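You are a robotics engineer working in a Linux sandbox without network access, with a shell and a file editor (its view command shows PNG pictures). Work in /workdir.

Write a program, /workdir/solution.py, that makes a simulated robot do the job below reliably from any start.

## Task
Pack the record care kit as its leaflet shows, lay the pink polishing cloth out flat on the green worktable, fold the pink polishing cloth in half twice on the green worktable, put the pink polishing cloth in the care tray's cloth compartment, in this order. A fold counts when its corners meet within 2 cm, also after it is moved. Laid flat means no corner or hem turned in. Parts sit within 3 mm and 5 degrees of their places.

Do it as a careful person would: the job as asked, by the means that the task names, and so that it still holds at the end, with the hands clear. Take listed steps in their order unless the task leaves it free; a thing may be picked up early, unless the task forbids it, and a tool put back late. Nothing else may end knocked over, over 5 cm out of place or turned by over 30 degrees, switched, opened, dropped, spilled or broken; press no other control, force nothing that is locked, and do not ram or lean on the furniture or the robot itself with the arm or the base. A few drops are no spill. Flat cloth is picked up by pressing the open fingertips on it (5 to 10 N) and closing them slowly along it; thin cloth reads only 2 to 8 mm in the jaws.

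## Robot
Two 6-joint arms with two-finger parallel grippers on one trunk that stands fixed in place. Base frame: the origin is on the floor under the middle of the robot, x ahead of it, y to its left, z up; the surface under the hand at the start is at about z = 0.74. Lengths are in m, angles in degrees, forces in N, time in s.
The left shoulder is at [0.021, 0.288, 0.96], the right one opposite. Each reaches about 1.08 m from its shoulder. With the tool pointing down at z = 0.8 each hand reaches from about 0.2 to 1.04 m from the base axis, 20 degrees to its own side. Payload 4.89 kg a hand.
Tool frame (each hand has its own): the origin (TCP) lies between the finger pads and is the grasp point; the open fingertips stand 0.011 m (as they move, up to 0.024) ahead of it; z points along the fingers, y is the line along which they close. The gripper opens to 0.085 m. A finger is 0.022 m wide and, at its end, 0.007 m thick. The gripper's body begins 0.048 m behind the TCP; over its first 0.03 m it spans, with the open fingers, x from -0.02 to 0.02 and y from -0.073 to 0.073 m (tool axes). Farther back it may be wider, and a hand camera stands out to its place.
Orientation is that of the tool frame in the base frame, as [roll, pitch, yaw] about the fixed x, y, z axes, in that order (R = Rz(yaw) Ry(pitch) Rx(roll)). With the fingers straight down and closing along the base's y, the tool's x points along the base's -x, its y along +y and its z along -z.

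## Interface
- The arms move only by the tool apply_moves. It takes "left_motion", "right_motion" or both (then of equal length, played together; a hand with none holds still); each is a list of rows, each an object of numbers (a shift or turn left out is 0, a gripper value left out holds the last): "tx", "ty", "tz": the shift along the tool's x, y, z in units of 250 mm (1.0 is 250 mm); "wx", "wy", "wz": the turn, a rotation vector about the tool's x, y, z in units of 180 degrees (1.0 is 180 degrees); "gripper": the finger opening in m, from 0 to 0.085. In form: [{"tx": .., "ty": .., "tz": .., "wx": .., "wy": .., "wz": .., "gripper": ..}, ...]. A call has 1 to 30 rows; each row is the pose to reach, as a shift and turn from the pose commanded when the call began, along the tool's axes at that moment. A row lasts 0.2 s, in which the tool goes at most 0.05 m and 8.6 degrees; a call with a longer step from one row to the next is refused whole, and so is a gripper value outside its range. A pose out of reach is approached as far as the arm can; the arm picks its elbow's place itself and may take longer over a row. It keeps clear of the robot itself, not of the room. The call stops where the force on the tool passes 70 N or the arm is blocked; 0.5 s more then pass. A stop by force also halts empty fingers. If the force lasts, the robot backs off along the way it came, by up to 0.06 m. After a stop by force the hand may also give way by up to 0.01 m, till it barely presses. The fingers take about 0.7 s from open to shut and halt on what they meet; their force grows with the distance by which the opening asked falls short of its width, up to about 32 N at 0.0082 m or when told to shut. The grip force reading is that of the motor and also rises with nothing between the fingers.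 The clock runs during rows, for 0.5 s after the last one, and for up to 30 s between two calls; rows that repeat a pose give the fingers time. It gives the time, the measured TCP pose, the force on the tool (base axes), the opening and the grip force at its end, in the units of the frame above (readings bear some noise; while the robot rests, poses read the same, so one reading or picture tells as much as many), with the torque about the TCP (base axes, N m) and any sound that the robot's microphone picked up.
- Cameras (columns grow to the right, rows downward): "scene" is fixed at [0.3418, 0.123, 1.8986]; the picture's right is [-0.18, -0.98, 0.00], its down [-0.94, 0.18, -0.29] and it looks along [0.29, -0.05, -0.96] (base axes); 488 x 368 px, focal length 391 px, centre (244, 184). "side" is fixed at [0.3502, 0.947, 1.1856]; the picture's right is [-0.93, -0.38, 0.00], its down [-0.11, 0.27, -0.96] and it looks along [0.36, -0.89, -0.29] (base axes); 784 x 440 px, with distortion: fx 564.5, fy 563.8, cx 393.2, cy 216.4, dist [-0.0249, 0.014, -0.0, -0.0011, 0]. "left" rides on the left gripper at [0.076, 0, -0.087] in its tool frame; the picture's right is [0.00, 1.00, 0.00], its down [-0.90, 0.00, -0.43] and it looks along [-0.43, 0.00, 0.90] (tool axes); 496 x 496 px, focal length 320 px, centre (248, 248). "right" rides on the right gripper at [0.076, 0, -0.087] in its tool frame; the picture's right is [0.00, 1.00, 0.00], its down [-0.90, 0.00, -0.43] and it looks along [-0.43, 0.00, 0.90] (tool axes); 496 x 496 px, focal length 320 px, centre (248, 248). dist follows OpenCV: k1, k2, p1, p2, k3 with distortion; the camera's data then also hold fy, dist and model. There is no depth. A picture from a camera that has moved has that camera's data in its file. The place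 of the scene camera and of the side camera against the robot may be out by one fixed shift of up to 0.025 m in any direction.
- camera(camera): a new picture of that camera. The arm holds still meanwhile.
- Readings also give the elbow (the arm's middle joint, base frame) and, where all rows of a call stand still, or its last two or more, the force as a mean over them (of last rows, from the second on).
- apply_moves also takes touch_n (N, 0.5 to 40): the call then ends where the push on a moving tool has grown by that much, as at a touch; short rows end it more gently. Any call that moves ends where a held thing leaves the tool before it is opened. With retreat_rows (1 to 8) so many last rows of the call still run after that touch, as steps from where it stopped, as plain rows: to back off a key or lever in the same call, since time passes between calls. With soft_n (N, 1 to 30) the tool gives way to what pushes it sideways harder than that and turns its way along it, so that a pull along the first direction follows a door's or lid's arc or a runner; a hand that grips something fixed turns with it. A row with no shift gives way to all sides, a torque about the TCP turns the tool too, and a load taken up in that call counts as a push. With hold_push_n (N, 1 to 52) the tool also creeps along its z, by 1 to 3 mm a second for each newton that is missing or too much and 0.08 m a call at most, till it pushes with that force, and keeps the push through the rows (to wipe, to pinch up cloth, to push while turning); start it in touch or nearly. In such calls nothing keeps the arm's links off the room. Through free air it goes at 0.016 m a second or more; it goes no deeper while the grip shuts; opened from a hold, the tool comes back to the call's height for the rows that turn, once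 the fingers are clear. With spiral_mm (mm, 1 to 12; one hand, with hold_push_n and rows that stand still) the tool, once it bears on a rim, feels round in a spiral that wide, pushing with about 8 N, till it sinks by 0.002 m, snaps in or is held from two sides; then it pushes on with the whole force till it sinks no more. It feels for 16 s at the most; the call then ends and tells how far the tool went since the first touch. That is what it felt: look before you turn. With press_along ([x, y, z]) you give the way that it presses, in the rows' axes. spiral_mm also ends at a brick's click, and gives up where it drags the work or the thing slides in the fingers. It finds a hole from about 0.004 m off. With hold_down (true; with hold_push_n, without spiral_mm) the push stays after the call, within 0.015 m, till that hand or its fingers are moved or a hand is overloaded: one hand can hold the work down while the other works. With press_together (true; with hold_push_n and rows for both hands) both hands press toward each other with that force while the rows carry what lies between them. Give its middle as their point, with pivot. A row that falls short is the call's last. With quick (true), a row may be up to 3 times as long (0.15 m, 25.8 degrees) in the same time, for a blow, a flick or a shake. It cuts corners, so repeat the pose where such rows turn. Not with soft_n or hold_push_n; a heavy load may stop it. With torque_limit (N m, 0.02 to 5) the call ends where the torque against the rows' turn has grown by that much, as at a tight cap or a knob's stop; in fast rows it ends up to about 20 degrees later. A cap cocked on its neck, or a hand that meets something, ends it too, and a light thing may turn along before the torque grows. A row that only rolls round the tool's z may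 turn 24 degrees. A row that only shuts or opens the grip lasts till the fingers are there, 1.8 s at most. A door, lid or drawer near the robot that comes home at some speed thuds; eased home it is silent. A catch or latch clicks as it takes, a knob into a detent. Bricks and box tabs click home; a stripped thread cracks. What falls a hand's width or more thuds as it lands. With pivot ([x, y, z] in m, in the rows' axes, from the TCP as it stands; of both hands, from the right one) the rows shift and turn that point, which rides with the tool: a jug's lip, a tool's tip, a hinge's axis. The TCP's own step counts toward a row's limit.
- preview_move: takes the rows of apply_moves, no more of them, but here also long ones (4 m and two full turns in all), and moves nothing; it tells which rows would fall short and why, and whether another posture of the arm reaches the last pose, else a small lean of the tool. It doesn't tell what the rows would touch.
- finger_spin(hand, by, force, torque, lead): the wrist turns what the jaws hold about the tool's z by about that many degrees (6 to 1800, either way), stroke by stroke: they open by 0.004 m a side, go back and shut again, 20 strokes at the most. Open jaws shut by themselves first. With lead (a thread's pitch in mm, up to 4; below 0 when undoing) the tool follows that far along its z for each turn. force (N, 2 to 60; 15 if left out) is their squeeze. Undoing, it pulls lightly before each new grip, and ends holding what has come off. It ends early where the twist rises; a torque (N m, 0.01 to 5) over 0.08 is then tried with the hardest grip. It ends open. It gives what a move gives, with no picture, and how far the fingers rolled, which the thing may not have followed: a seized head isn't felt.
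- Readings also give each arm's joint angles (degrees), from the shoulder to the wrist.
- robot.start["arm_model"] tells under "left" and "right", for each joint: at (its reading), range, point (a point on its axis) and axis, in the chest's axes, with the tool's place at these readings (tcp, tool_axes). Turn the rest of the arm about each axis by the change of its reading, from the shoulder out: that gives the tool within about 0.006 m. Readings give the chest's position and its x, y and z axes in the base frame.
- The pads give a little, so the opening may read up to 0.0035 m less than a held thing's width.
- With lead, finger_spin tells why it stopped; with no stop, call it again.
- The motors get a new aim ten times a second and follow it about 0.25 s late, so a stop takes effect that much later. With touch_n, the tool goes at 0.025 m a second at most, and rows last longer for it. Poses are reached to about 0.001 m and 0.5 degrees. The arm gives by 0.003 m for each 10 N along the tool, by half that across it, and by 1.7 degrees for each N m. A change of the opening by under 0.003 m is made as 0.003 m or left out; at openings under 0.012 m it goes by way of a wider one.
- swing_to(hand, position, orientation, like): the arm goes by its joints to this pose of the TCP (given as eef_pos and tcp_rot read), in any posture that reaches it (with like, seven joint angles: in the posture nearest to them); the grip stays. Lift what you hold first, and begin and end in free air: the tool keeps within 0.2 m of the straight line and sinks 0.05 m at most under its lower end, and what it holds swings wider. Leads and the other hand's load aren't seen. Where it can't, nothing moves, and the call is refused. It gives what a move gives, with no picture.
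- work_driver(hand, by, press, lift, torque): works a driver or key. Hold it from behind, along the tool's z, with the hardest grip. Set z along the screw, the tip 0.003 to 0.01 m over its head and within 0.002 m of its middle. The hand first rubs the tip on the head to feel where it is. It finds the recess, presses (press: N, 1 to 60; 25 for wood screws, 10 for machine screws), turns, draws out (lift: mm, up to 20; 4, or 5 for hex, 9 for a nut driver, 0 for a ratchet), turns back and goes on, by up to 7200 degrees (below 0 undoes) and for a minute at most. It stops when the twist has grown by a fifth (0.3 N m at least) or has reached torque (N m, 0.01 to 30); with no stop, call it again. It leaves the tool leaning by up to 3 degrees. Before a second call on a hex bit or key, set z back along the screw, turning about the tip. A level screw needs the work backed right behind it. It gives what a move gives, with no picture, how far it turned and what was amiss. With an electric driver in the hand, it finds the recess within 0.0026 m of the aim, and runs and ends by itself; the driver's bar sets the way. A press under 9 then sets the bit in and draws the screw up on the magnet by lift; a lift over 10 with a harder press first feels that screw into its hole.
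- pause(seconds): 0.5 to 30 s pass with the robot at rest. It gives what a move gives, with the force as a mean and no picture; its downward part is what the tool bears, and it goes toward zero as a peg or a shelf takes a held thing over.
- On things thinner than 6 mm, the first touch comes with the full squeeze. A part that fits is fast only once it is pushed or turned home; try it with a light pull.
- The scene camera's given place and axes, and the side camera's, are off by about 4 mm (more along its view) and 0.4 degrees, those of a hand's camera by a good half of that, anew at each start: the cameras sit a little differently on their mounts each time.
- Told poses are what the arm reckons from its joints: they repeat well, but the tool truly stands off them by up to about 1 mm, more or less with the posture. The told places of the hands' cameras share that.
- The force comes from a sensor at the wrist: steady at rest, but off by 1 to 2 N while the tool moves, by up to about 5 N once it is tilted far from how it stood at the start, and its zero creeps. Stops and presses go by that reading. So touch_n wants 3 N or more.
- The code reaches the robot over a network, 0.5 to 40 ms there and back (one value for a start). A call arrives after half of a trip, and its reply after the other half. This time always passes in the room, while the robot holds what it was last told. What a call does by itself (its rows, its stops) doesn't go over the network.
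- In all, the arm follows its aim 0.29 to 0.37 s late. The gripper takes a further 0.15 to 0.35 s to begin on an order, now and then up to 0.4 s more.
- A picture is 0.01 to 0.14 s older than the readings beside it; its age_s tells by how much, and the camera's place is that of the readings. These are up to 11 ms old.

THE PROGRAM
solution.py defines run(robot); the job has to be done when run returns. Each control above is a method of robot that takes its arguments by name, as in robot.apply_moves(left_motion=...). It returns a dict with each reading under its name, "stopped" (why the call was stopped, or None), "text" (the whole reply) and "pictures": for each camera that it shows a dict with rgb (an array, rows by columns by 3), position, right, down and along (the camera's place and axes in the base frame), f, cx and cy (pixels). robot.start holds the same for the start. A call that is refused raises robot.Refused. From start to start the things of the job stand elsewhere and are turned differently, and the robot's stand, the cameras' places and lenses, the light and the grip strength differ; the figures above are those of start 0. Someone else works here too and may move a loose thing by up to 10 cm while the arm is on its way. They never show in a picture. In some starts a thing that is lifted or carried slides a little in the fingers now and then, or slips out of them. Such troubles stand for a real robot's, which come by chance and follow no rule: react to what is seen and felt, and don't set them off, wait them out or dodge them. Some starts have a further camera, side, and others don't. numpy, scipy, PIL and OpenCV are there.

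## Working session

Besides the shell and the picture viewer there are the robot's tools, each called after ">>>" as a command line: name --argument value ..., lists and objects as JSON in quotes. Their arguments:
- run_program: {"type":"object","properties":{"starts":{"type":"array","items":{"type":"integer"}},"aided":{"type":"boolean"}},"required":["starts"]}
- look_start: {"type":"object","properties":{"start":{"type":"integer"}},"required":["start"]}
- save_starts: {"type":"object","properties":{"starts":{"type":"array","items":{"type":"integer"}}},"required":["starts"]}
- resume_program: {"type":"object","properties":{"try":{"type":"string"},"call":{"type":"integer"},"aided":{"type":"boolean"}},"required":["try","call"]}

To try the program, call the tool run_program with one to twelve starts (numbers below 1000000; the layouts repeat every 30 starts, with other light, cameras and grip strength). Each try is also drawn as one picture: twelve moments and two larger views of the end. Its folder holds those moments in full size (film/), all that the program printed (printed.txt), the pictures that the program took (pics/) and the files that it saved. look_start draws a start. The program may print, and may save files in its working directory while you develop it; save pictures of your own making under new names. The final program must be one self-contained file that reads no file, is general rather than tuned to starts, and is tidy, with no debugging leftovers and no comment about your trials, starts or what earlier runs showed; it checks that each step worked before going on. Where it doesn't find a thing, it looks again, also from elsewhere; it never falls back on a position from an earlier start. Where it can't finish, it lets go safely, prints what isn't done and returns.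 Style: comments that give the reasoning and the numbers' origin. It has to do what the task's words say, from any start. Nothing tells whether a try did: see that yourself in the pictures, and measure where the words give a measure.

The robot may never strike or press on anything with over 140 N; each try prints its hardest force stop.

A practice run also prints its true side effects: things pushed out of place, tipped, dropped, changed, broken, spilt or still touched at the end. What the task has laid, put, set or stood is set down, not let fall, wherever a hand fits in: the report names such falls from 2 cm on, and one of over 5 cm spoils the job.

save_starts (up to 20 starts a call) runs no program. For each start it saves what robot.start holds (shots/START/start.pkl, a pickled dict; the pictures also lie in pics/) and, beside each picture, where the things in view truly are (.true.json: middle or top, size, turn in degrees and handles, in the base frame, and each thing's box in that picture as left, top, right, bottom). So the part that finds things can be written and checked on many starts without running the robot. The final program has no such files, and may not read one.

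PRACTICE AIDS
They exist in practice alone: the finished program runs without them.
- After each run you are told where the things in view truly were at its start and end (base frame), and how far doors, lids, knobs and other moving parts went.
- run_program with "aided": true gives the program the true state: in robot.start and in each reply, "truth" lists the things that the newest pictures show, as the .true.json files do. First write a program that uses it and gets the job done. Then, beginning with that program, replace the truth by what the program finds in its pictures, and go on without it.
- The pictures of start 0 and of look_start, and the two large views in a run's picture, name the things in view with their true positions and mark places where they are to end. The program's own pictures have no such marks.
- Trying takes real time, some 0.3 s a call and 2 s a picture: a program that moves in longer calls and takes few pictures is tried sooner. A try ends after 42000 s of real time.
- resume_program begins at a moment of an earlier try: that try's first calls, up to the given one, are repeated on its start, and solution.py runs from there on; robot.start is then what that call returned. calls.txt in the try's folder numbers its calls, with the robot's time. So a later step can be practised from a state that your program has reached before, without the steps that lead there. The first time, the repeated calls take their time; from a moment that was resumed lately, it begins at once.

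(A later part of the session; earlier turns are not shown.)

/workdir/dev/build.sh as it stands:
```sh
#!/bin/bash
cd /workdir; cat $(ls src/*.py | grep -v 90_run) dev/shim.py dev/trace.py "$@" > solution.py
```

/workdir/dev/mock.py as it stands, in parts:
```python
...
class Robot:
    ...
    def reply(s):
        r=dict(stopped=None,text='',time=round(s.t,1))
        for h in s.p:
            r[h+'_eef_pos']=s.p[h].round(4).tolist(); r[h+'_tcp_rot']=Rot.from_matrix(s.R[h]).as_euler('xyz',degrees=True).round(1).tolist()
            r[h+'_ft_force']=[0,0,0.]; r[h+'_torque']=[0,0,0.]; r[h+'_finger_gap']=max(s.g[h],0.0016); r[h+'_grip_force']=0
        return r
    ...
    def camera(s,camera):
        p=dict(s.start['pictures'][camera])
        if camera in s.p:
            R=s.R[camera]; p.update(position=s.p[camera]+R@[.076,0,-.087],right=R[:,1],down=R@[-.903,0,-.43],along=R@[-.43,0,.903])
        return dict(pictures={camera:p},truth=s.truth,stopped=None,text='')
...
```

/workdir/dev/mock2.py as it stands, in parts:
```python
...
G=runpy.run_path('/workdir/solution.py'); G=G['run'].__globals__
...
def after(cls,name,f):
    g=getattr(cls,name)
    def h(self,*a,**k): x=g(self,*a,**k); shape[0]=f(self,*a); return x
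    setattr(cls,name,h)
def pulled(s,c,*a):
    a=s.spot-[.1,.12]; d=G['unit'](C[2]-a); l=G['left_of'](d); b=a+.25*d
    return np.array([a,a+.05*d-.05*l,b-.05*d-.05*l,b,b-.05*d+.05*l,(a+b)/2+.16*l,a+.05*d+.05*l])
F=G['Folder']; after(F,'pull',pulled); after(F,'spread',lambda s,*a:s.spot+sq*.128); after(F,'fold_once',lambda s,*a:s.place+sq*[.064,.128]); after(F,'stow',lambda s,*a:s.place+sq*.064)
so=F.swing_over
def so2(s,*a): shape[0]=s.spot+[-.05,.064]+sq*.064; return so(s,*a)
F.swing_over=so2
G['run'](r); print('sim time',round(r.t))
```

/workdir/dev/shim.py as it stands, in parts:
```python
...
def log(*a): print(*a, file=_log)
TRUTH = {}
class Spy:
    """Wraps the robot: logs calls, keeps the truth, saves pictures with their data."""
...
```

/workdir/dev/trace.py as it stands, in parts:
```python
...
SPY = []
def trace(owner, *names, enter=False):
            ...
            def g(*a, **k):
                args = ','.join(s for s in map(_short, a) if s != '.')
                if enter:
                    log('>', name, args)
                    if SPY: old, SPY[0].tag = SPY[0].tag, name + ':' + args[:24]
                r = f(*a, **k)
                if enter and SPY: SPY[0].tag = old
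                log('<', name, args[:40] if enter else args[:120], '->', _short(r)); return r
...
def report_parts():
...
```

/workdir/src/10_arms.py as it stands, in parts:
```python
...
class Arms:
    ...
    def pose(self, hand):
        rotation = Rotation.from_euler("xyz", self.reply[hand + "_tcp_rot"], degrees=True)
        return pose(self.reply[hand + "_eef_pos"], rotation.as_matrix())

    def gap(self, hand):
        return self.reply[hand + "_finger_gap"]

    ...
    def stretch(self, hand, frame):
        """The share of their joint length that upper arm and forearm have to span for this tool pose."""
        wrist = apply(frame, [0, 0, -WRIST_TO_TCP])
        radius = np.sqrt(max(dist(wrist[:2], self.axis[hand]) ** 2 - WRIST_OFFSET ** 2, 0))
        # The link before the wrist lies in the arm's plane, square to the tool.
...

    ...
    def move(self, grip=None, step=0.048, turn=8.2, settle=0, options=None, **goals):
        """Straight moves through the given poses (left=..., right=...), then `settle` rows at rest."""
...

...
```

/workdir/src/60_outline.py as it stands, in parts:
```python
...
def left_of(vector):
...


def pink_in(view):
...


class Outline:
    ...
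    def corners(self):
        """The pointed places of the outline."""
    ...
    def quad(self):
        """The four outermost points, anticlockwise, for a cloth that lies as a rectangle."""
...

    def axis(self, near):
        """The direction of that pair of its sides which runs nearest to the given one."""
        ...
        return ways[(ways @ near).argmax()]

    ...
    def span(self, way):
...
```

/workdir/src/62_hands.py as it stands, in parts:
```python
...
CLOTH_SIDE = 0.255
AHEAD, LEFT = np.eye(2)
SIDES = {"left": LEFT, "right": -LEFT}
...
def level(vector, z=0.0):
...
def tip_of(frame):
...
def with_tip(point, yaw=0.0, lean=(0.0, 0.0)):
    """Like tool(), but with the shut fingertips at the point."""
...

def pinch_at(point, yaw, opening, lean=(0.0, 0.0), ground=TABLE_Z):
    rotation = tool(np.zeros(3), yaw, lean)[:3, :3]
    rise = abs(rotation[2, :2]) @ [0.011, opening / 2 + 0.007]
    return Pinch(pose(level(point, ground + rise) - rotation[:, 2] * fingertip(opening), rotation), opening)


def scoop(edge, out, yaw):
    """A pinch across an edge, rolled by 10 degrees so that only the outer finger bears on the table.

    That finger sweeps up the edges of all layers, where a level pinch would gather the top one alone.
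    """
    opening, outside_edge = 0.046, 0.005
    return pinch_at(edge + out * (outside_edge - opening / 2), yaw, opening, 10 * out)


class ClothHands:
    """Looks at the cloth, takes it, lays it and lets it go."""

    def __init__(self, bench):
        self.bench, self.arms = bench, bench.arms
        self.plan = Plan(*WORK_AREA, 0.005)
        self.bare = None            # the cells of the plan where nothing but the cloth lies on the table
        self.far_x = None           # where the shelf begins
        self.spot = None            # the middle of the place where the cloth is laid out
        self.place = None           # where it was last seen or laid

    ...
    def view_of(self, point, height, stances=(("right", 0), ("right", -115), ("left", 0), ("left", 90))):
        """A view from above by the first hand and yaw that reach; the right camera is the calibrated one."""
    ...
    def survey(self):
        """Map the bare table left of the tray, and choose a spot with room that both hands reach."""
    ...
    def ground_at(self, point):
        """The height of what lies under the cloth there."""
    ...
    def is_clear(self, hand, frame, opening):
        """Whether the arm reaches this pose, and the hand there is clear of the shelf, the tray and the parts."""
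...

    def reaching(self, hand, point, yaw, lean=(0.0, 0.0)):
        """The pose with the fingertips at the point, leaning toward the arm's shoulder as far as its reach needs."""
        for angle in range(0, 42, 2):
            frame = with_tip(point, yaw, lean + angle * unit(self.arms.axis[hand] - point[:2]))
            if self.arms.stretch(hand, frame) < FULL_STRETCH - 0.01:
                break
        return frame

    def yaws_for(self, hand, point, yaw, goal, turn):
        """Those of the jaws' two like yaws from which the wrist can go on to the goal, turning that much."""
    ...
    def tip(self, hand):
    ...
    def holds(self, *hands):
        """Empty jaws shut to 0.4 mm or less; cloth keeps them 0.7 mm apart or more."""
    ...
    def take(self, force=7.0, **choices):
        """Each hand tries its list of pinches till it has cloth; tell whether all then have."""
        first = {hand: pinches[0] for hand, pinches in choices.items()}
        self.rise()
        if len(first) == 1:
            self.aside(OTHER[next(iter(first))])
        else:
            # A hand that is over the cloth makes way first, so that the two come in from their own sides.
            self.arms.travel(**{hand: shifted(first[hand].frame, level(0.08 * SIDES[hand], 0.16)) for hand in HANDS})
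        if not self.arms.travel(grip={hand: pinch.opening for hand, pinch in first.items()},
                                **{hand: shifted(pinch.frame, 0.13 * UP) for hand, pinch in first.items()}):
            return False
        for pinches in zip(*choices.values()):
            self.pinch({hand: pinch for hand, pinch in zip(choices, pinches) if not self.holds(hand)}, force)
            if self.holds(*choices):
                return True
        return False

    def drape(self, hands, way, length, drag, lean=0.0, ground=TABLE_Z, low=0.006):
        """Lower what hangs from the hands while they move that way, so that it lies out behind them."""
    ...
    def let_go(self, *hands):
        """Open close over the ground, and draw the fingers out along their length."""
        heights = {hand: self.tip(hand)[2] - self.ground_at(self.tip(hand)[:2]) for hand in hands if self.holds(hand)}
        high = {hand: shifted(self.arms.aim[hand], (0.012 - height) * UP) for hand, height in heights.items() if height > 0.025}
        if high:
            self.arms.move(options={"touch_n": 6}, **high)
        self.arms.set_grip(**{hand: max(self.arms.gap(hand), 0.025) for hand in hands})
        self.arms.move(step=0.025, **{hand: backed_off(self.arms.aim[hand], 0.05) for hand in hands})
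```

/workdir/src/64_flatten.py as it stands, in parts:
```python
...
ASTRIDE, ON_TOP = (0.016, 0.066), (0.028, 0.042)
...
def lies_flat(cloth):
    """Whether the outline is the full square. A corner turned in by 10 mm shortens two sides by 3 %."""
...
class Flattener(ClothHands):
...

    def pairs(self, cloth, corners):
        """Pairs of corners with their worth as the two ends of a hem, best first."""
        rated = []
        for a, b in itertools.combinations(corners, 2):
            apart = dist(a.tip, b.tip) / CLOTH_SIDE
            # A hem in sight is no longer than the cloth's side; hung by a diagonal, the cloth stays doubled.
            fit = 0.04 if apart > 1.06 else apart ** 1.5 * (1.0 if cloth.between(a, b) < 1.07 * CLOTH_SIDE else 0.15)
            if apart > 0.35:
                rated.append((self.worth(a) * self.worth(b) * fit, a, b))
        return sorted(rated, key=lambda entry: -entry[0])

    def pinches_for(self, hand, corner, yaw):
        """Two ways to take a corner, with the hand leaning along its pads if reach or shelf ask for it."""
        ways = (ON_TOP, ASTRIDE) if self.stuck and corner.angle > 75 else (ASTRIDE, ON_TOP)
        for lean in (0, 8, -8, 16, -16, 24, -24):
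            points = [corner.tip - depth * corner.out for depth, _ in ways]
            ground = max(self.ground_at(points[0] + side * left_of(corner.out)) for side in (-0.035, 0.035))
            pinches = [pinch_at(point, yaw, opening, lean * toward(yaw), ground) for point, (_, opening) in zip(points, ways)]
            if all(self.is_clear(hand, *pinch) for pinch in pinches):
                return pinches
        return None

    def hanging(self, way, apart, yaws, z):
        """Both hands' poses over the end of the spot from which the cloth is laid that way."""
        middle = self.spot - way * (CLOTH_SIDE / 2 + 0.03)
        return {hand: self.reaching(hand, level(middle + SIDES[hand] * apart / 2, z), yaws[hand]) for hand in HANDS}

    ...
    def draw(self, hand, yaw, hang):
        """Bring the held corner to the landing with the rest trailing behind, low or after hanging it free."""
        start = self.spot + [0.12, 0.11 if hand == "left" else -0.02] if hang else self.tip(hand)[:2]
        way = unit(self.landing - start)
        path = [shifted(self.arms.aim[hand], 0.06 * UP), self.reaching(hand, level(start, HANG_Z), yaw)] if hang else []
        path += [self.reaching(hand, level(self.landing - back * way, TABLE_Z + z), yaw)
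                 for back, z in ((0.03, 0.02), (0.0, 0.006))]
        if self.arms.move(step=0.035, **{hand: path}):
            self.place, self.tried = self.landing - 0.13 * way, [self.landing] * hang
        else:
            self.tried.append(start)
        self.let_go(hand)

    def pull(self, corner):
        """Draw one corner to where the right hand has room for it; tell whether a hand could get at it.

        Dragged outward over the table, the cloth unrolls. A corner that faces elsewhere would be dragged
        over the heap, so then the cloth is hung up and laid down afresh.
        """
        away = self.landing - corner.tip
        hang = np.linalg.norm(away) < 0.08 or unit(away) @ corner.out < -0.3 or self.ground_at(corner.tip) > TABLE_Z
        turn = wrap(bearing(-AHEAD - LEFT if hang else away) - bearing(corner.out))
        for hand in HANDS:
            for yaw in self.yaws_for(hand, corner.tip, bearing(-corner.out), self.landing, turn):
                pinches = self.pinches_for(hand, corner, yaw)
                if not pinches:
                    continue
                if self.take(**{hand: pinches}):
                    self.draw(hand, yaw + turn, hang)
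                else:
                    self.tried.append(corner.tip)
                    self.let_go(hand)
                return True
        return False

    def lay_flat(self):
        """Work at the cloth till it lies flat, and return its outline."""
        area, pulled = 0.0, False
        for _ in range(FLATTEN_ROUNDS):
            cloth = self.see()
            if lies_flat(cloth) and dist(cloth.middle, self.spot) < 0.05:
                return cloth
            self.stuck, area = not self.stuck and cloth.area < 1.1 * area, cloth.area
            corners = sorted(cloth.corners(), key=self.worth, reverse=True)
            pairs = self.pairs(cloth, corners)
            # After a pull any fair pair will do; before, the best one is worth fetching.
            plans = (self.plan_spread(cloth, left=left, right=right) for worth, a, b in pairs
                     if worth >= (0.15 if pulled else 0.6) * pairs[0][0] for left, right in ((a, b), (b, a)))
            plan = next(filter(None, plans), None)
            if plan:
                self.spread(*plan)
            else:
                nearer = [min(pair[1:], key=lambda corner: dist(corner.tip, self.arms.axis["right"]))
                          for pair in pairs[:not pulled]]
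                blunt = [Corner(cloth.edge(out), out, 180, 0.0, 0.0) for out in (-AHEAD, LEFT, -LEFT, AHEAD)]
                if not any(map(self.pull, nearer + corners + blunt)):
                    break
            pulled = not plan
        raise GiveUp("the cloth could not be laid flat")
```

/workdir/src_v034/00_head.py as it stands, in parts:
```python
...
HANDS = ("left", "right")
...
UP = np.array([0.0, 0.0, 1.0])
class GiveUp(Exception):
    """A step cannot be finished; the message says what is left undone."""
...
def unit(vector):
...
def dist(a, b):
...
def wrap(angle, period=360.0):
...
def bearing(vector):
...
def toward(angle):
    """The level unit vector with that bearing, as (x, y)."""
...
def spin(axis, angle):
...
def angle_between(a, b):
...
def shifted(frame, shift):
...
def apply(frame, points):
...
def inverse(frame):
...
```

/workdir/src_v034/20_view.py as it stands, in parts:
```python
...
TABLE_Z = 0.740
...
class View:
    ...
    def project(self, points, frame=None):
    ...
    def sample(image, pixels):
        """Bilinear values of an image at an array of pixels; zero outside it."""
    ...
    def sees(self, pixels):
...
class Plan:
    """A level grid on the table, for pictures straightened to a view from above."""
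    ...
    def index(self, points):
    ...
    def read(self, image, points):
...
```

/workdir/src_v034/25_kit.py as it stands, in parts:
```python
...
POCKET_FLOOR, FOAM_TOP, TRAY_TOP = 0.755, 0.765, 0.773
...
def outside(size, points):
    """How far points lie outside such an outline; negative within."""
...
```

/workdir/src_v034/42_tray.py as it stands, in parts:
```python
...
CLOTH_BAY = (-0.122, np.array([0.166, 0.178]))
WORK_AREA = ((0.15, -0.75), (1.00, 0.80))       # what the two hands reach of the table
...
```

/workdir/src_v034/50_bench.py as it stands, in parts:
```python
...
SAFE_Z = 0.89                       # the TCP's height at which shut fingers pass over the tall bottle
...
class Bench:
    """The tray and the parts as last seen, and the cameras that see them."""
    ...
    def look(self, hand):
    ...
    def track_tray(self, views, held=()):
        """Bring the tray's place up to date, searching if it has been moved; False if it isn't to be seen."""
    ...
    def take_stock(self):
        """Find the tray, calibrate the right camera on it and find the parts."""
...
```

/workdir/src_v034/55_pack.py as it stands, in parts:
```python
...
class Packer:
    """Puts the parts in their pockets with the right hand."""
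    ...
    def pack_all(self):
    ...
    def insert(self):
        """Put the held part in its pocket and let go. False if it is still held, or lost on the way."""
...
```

```bash
cd /workdir; python - <<'E'
p='src/62_hands.py'; s=open(p).read()
a=s.index('def scoop('); b=s.index('class ClothHands')
s=s[:a]+s[b:]
s=s.replace('Plan(*WORK_AREA, 0.005)','Plan((0.15, -0.30), (1.15, 0.80), 0.005)')
s=s.replace('''    def reaching(self''','''    def pinches(self, hand, yaw, ways, roll=(0.0, 0.0), ground=TABLE_Z):
        """A pinch for each (point, opening), leaning along the pads if reach or room ask for it; or None."""
        for lean in (0, 8, -8, 16, -16, 24, -24):
            pinches = [pinch_at(point, yaw, opening, roll + lean * toward(yaw), ground) for point, opening in ways]
            if all(self.is_clear(hand, *pinch) for pinch in pinches):
                return pinches
        return None

    def reaching(self''')
s=s.replace('''def pinch_at(point, yaw, opening, lean=(0.0, 0.0), ground=TABLE_Z):''','''def pinch_at(point, yaw, opening, lean, ground):''')
s=s.replace('''        first = {hand: pinches[0] for hand, pinches in choices.items()}
''','''        if not all(choices.values()):
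            return False
        first = {hand: pinches[0] for hand, pinches in choices.items()}
''')
s=s.replace("max(self.arms.gap(hand), 0.025)","max(self.arms.gap(hand), 0.022)")
open(p,'w').write(s)
p='src/64_flatten.py'; s=open(p).read()
a=s.index('    def pinches_for('); b=s.index('    def hanging(')
s=s[:a]+'''    def pinches_for(self, hand, corner, yaw):
        ways = (ON_TOP, ASTRIDE) if self.stuck and corner.angle > 75 else (ASTRIDE, ON_TOP)
        fingers = [corner.tip - 0.016 * corner.out + side * left_of(corner.out) for side in (-0.035, 0.035)]
        return self.pinches(hand, yaw, [(corner.tip - depth * corner.out, opening) for depth, opening in ways],
                            ground=max(map(self.ground_at, fingers)))

'''+s[b:]
open(p,'w').write(s)
E
cat > src/66_fold.py <<'E'
# ------------------------------------------------------------------------------------------------
# Folding and stowing the cloth
# ------------------------------------------------------------------------------------------------

def lies_folded(cloth, long_side):
    """Whether the outline is that of a neat fold, half the cloth's side wide and that long.

    Layers that miss each other by some length add half of it across the fold and all of it along.
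    """
    spans = np.array([cloth.span(cloth.axis(way)) for way in (AHEAD, LEFT)])
    excess = np.sort(spans) - [CLOTH_SIDE / 2, long_side]
    return excess.min() > -0.02 and excess.max() < 0.010 and cloth.area > 0.85 * spans.prod()


class Folder(Flattener):
    """Folds the flat cloth twice and lays it into the tray."""

    def fold_once(self, cloth):
        """Lift the cloth by the middles of its side hems and lay it down again, doubled.

        Its halves hang alike from there, so their corners meet without being aimed at.
        """
        outs = {hand: cloth.axis(side) for hand, side in SIDES.items()}
        laid = self.take(**{hand: self.pinches(hand, bearing(-out), [(cloth.edge(out) - 0.010 * out, opening)
                                                                    for opening in FOLD_OPENINGS])
                            for hand, out in outs.items()})
        if laid:
            apart, start = dist(*map(self.tip, HANDS)), self.spot + 0.06 * AHEAD
            raised = {hand: [shifted(self.arms.aim[hand], 0.12 * UP),
                             self.reaching(hand, level(start + side * apart / 2, TABLE_Z + 0.135), bearing(-side))]
                      for hand, side in SIDES.items()}
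            laid = self.arms.move(step=0.03, settle=4, **raised) and self.drape(HANDS, -AHEAD, 0.115, 0.045, lean=30)
            self.place = start - 0.10 * AHEAD
        self.tried = [self.tip(hand)[:2] for hand in HANDS]
        self.let_go(*HANDS)
        return laid

    def scoop(self, hand, edge, out, yaw):
        """A pinch across an edge, rolled by 10 degrees so that only the outer finger bears on the table.

        That finger starts 5 mm outside and sweeps up the edges of all layers.
        """
        return self.pinches(hand, yaw, [(edge - 0.018 * out, 0.046)], roll=10 * out)

    def swing_over(self, start, end, turn, shares):
        """Poses on an arc from the pose `start` till the fingertips are at `end`, tipping over by `turn`."""
        shift, poses = end - tip_of(start), []
        for share in shares:
            frame = pose(np.zeros(3), spin(level(left_of(shift)), turn * share) @ start[:3, :3])
            point = tip_of(start) + shift * (1 - np.cos(np.pi * share)) / 2 + 0.08 * np.sin(np.pi * share) * UP
            poses.append(shifted(frame, point - tip_of(frame)))
        return poses

    def fold_twice(self, cloth, out):
        """Scoop up the end of the doubled cloth that faces that way, and carry it over to the other end."""
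        out = cloth.axis(out)
        edge, target = cloth.edge(out), cloth.edge(-out)
        if not self.take(10.0, left=self.scoop("left", edge, out, wrap(bearing(out) + 90, 180))):
            self.let_go("left")
            return False
        start, end = self.arms.aim["left"], level(target + 0.010 * out, TABLE_Z + 0.010)
        turn = next((turn for turn in (45, 30) if self.is_clear("left", *self.swing_over(start, end, turn, [1]), 0.025)), 15)
        arc = self.swing_over(start, end, turn, np.arange(13) / 12)
        carried = self.arms.move(left=arc[1:7], settle=1) and self.holds("left")
        # Halfway over, pink where the end lay means that the lower layer has stayed behind.
        view = self.bench.look("left")
        patch = [edge - out * back + left_of(out) * aside for back in (0.012, 0.02) for aside in np.arange(-0.05, 0.051, 0.005)]
        pixels = view.project(np.insert(patch, 2, TABLE_Z, axis=1))
        self.stayed = (view.sample(pink_in(view).astype(np.float32), pixels).sum(), view.sees(pixels).sum())
        carried = carried and self.stayed[0] < 3
        if carried:
            carried = self.arms.move(left=arc[7:]) and self.holds("left")
            self.place = (3 * target + edge) / 4
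        elif self.holds("left"):
            self.arms.move(left=arc[5::-1])
        self.let_go("left")
        return carried

    def stow(self, cloth, out):
        """Take the folded cloth by its last fold, which faces that way, and lay it into its compartment."""
        out = cloth.axis(out)
        edge, tray = cloth.edge(out), self.bench.tray
        bay = apply(tray, [CLOTH_BAY[0], 0, 0])[:2]
        way = tray[:2, 1] * np.sign(tray[:2, 1] @ -AHEAD)
        turn = wrap(bearing(way) - bearing(out))
        choices = [(hand, yaw) for hand in ("right", "left") if self.is_clear(hand, with_tip(level(bay, SAFE_Z)), 0.0)
                   for yaw in self.yaws_for(hand, edge, wrap(bearing(out) + 90, 180), bay, turn)
                   if self.scoop(hand, edge, out, yaw)
                   and self.is_clear(hand, with_tip(level(bay + 0.055 * way, POCKET_FLOOR + 0.010), yaw + turn), 0.022)]
        if not choices:
            raise GiveUp("no hand can bring the folded cloth to its compartment")
        hand, yaw = choices[0]
        laid = self.take(10.0, **{hand: self.scoop(hand, edge, out, yaw)})
        if laid:
            # The fold rises on an arc about the open edges, so that these don't slide on one another.
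            path = [self.reaching(hand, level(edge - back * out, TABLE_Z + z), yaw)
                    for back, z in ((0.03, 0.06), (0.07, 0.11), (0.10, 0.19))]
            start = bay - way * (CLOTH_BAY[1][1] / 2 - 0.012)
            path += [self.reaching(hand, level(start, z), yaw + turn) for z in (TABLE_Z + 0.19, POCKET_FLOOR + 0.15)]
            laid = (self.arms.move(step=0.03, settle=4, **{hand: path})
                    and self.drape([hand], way, 0.115, 0.018, ground=POCKET_FLOOR, low=0.010))
            self.place = self.tip(hand)[:2] - 0.06 * way
        self.let_go(hand)
        return laid

    def fold(self, cloth):
        """Fold the flat cloth twice; returns its outline and the way its last fold faces, or None."""
        for _ in range(3):
            self.fold_once(cloth)
            cloth = self.see()
            if not lies_flat(cloth):
                break
        # An end where the lower layer lies back can't be scooped; it then sticks out at the other one.
        for out in (-LEFT, LEFT, -LEFT, LEFT):
            if not lies_folded(cloth, CLOTH_SIDE):
                return None
            self.fold_twice(cloth, out)
            cloth = self.see(z=TABLE_Z + 0.004)
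            if lies_folded(cloth, CLOTH_SIDE / 2):
                return cloth, out
        return None

    def put_away(self, cloth, out):
        """Stow the folded cloth, and tell whether it then lies in its compartment, still folded."""
        for _ in range(3):
            self.bench.track_tray([self.view_of(self.bench.tray[:2, 3], 0.36)])
            laid = self.stow(cloth, out)
            cloth = self.see((0.30, 0.40), POCKET_FLOOR + 0.004) if laid else self.see(z=TABLE_Z + 0.004)
            if laid or not lies_folded(cloth, CLOTH_SIDE / 2):
                break
        inside = outside(CLOTH_BAY[1], apply(inverse(self.bench.tray), np.insert(cloth.points, 2, 0, axis=1))
                         - [CLOTH_BAY[0], 0, 0]).max() < 0.002
        return inside and lies_folded(cloth, CLOTH_SIDE / 2)

    def finish(self):
        """Lay flat, fold and stow; whatever goes amiss on the way, the cloth is laid flat again."""
        self.survey()
        for _ in range(FOLD_TRIES):
            folded = self.fold(self.lay_flat())
            if folded and self.put_away(*folded):
                return
        raise GiveUp("the cloth does not lie neatly folded in its compartment")


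E
sed -i 's/^def lies_folded/FOLD_OPENINGS = (0.036, 0.048, 0.060)\nFOLD_TRIES = 5\n\n\n&/' src/66_fold.py
cat > dev/c1.py <<'E'
def truth(tag):
    t = TRUTH.get('pink polishing cloth')
    if not t: return np.zeros((4, 3))
    C = np.array(t['own_corners']); d = lambda i, j: '%.0f' % (1000 * dist(C[i], C[j]))
    log('CLOTH', tag, *['%.0f,%.0f,%.0f' % tuple((c - [0, 0, TABLE_Z]) * 1000) for c in C], 'open', t['lies_open'], 'top %.0f' % (1000 * (t['top_z'] - TABLE_Z)), 'd', d(0, 1), d(1, 2), d(2, 3), d(3, 0), 'x', d(0, 2), d(1, 3)); LAST[:] = C; return C
LAST = np.zeros((4, 3))
def who(tip):
    d = dist(LAST[:, :2], tip); return '*%d' % d.argmin() if d.min() < 0.015 else '-'
_see = ClothHands.see
def see(self, *a, **k):
    o = _see(self, *a, **k); C = truth('see'); q = o.quad()
    log('  OUT sides', (dist(q, np.roll(q, -1, 0)) * 1000).round(), 'span', *['%.0f' % (1000 * o.span(o.axis(w))) for w in (AHEAD, LEFT)], 'area %.3f' % (o.area / CLOTH_SIDE ** 2), o.real.all(), *['%.0f,%.0f:%.2f%s' % (*c.tip * 1000, c.chance, who(c.tip)) for c in sorted(o.corners(), key=lambda c: -c.chance)[:5]])
    return o
ClothHands.see = see
_lg = ClothHands.let_go
def lg(self, *hands, **kw):
    SPY[0].camera('scene'); truth('letgo'); _lg(self, *hands, **kw)
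ClothHands.let_go = lg
_dr = ClothHands.drape
def dr(self, hands, *a, **kw):
    SPY[0].camera('side' if 'side' in SPY[0].start.get('pictures', {'side': 1}) else 'scene'); truth('hanging')
    log('  GRIP', *['%s:%s/%.0f' % (h[0], dist(LAST, self.tip(h)).argmin(), 1000 * dist(LAST, self.tip(h)).min()) for h in hands], '%.0f' % (1000 * dist(*map(self.tip, HANDS))), a[0])
    return _dr(self, hands, *a, **kw)
ClothHands.drape = dr
_pi = ClothHands.pinch
def pi(self, pinches, force):
    _pi(self, pinches, force)
    log('  PINCH', *['%s %.0f,%.0f g%.0f lean%.0f -> %.1f;' % (h[0], *tip_of(p.frame)[:2] * 1000, p.opening * 1000, angle_between(p.frame[:3, 2], -UP), 1000 * self.arms.gap(h)) for h, p in pinches.items()])
ClothHands.pinch = pi
_su = ClothHands.survey
def su(self):
    _su(self); log('SPOT', self.spot, self.far_x, TRUTH.get('green worktable', {}).get('top'))
ClothHands.survey = su
_ft = Folder.fold_twice
def ft(self, *a):
    r = _ft(self, *a); log('  STAYED', getattr(self, 'stayed', None)); return r
Folder.fold_twice = ft
trace(Flattener, 'spread', 'pull', 'draw', 'lay_flat', enter=True); trace(Folder, 'fold_once', 'fold_twice', 'stow', 'put_away', enter=True); trace(ClothHands, 'take', 'drape')
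FLATTEN_ROUNDS = 9; FOLD_TRIES = 2
def run(robot):
    r = Spy(robot); SPY.append(r); bench = Bench(r)
    try:
        bench.take_stock(); _pickle.dump((bench.mount, bench.tray), open('mount.pkl', 'wb'))
        if not _os.environ.get('NOPACK'): Packer(bench).pack_all(); log('PACKED'); report_parts()
        Folder(bench).finish(); log('DONE')
    except GiveUp as e: log('GIVEUP', e)
    except Exception:
        import traceback; log('CRASH', traceback.format_exc())
    r.camera('scene'); truth('end'); report_parts()
E
python - <<'E'
p='/workdir/dev/mock2.py'; s=open(p).read()
s=s.replace("G['run'](r)","os.environ['NOPACK']='1'; G['run'](r)").replace("r[h+'_finger_gap']=max(s.g[h],0.0016)","")
s=s.replace("a=s.spot-[.1,.12]","a=s.landing")
s=s.replace("after(F,'stow',lambda s,*a:s.place+sq*.064)","after(F,'stow',lambda s,*a:s.place+sq*.064); after(F,'fold_twice',lambda s,*a:s.place+sq*.064)")
s=s.replace("print('sim time',round(r.t))","print(n,'sim time',round(r.t),'max stretch',max(ST))")
s=s.replace("so=F.swing_over","""ST=[]; pl=G['Arms'].play
def play(self,tracks,*a,**k):
    for h,t in tracks.items():
        m=max(self.stretch(h,f) for f in t); ST.append(round(m,3))
        if m>.99: G['log']('OVERSTRETCH',h,m)
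    return pl(self,tracks,*a,**k)
G['Arms'].play=play
so=F.swing_over""")
open(p,'w').write(s)
E
cat > dev/cl.sh <<'E'
#!/bin/bash
# cl.sh RUN [from,to] [width]: the cloth story
grep -E "^SPOT|^CLOTH (see|end)|OUT|^> (spread|pull|fold|stow|draw)|^< drape.*False|^< (lay_flat|put_away)|PINCH|GRIP|^DONE|STAYED|GIVEUP|CRASH|Error|OVERS|stopped" /workdir/runs/$1/log.txt | sed -n '/^SPOT/,$p' | grep -v "'touch_n': 3" | sed "s/real [0-9/]* //; s/ the commanded pose.*//; s/('[lr]'.*//; s/{left,right},{left,right},//; s/^CLOTH //" | cut -c1-${3:-170} | sed -n "${2:-1,60}p"
E
dev/build.sh dev/p1.py dev/c1.py; mkdir -p runs/mock; ln -sf /tmp/mock/log.txt runs/mock/log.txt; for n in 6 2 12; do python dev/mock2.py $n; dev/cl.sh mock | grep -v -E "^see|GRIP"; done
```

```text
6 sim time 103 max stretch 0.987
SPOT [0.57 0.2 ] 0.78 [0.57, -0.18, 0.74]
  OUT sides [185. 185. 145.  72.] span 185 175 area 0.283 True 689,478:0.95- 547,360:0.87*3 722,296:0.86*2 658,267:0.64- 595,291:0.63-
> spread [-1. -0.]
  PINCH l 683,463 g66 lean0 -> 1.6; r 565,357 g66 lean16 -> 1.6;
  OUT sides [256. 256. 258. 255.] span 257 256 area 1.006 True 698,327:0.87- 443,328:0.87- 698,72:0.85- 442,73:0.84-
< lay_flat  -> .
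> fold_once 
  PINCH l 570,318 g36 lean0 -> 1.6; r 570,82 g36 lean0 -> 1.6;
  OUT sides [257. 129. 256. 128.] span 129 257 area 0.505 True 594,328:0.87- 466,328:0.87- 594,72:0.85- 466,72:0.84-
> fold_twice [-0. -1.]
  PINCH l 530,90 g46 lean10 -> 1.6;
  STAYED (np.float32(0.0), np.int64(42))
  OUT sides [128. 129. 128. 129.] span 128 128 area 0.251 True 594,328:0.87- 594,200:0.86- 466,328:0.86- 466,200:0.85-
> stow [-0. -1.]
  PINCH r 530,218 g46 lean10 -> 1.6;
  OUT sides [121. 121. 122. 121.] span 121 121 area 0.223 True 470,-138:0.88- 470,-18:0.88- 591,-138:0.88- 591,-18:0.88-
< put_away [-0. -1.] -> True
DONE
end 667,485,1 661,384,1 722,296,1 547,360,1 open 0.33 top 56 d 101 107 186 173 x 197 116
2 sim time 20 max stretch 0.873
SPOT [0.63 0.25] 0.98 [0.77, -0.13, 0.74]
  OUT sides [184. 184. 146.  72.] span 185 175 area 0.287 True 899,459:0.95- 855,278:0.88*2 720,408:0.87*3 784,277:0.66- 736,324:0.65-
> pull ([0.855 0.278],[ 0.721 -0.693],87.7,0.8776,0.036)
  PINCH l 844,289 g66 lean0 -> 1.6;
> draw left,45,True
CRASH Traceback (most recent call last):
TypeError: can't multiply sequence by non-int of type 'numpy.bool'
end 818,485,1 821,392,1 855,278,1 720,408,1 open 0.3 top 61 d 93 119 187 125 x 210 102
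12 sim time 106 max stretch 0.963
SPOT [0.57 0.25] 0.78 [0.57, -0.13, 0.74]
  OUT sides [174. 177. 123.  72.] span 181 172 area 0.224 True 474,373:0.86*3 632,350:0.84*2 577,307:0.69- 578,519:0.65- 535,315:0.51-
> spread [1. 0.]
  PINCH l 575,503 g66 lean0 -> 1.6; r 575,324 g66 lean8 -> 1.6;
  OUT sides [257. 255. 257. 255.] span 257 256 area 1.005 True 698,378:0.87- 442,378:0.87- 698,122:0.85- 442,123:0.84-
< lay_flat  -> .
> fold_once 
  PINCH l 570,368 g36 lean0 -> 1.6; r 570,132 g36 lean0 -> 1.6;
  OUT sides [257. 129. 256. 128.] span 129 257 area 0.505 True 594,378:0.87- 466,378:0.87*3 594,122:0.85- 467,122:0.84-
> fold_twice [-0. -1.]
  PINCH l 530,140 g46 lean10 -> 1.6;
  STAYED (np.float32(0.0), np.int64(42))
  OUT sides [128. 129. 128. 129.] span 128 128 area 0.251 True 594,378:0.87- 594,250:0.86- 466,377:0.86*3 466,250:0.86-
> stow [-0. -1.]
  PINCH r 530,268 g46 lean10 -> 1.6;
  OUT sides [121. 121. 121. 122.] span 121 121 area 0.223 True 488,-391:0.88- 488,-271:0.88- 609,-391:0.88- 608,-271:0.88-
< put_away [-0. -1.] -> True
DONE
end 546,527,3 581,445,1 633,349,1 474,373,1 open 0.3 top 64 d 89 109 161 170 x 198 129
```

```bash
cd /workdir; python - <<'E'
p='src/64_flatten.py'; s=open(p).read()
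s=s.replace("self.landing - 0.13 * way, [self.landing] * hang","self.landing - 0.13 * way, [self.landing] if hang else []")
s=s.replace('''        hang = np.linalg.norm(away) < 0.08 or unit(away) @ corner.out < -0.3 or self.ground_at(corner.tip) > TABLE_Z
''','''        hang = np.linalg.norm(away) < 0.08 or self.facing(corner) < -0.45 or self.ground_at(corner.tip) > TABLE_Z
''')
s=s.replace('''    def pairs(self''','''    def facing(self, corner):
        return unit(self.landing - corner.tip) @ corner.out

    def pairs(self''')
s=s.replace('''                nearer = [min(pair[1:], key=lambda corner: dist(corner.tip, self.arms.axis["right"]))
                          for pair in pairs[:not pulled]]
''','''                nearer = [max(pairs[0][1:], key=self.facing)] if pairs and not pulled else []
''')
open(p,'w').write(s)
E
dev/build.sh dev/p1.py dev/c1.py; for n in 0 2 3 5 7 9 11 16 19 28; do python dev/mock2.py $n; dev/cl.sh mock | grep -E "^SPOT|CRASH|Error|OVERS|GIVEUP|^> (pull|draw)" | tr '\n' ' '; echo; done
```

```text
0 sim time 103 max stretch 0.968
SPOT [0.58 0.2 ] 0.9299999999999999 [0.72, -0.18, 0.74] 
2 sim time 120 max stretch 0.969
SPOT [0.63 0.25] 0.98 [0.77, -0.13, 0.74] > pull ([0.855 0.278],[ 0.721 -0.693],87.7,0.8776,0.036) > draw left,23.03,False 
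3 sim time 119 max stretch 0.966
SPOT [0.58 0.25] 0.9299999999999999 [0.72, -0.13, 0.74] > pull ([0.644 0.418],[-0.988  0.154],90.53,0.865,0.594) > draw left,59.51,False 
5 sim time 103 max stretch 0.98
SPOT [0.58 0.25] 0.8300000000000001 [0.62, -0.13, 0.74] 
7 sim time 128 max stretch 0.968
SPOT [0.58 0.3 ] 0.9299999999999999 [0.72, -0.08, 0.74] > pull ([0.799 0.554],[-0.243  0.97 ],41.35,0.9278,0.309) > draw left,45,True 
9 sim time 102 max stretch 0.96
SPOT [0.58 0.15] 0.8300000000000001 [0.62, -0.23, 0.74] 
11 sim time 104 max stretch 0.975
SPOT [0.58 0.15] 0.8300000000000001 [0.62, -0.23, 0.74] 
16 sim time 120 max stretch 0.97
SPOT [0.63 0.2 ] 0.98 [0.77, -0.18, 0.74] > pull ([0.854 0.368],[-0.998 -0.062],88.96,0.87,0.421) > draw left,40.57,False 
19 sim time 119 max stretch 0.968
SPOT [0.58 0.3 ] 0.8800000000000001 [0.67, -0.08, 0.74] > pull ([0.633 0.437],[-0.98   0.199],90.07,0.8666,0.581) > draw left,58.25,False 
28 sim time 107 max stretch 0.972
SPOT [0.58 0.25] 0.8800000000000001 [0.67, -0.13, 0.74] 
```

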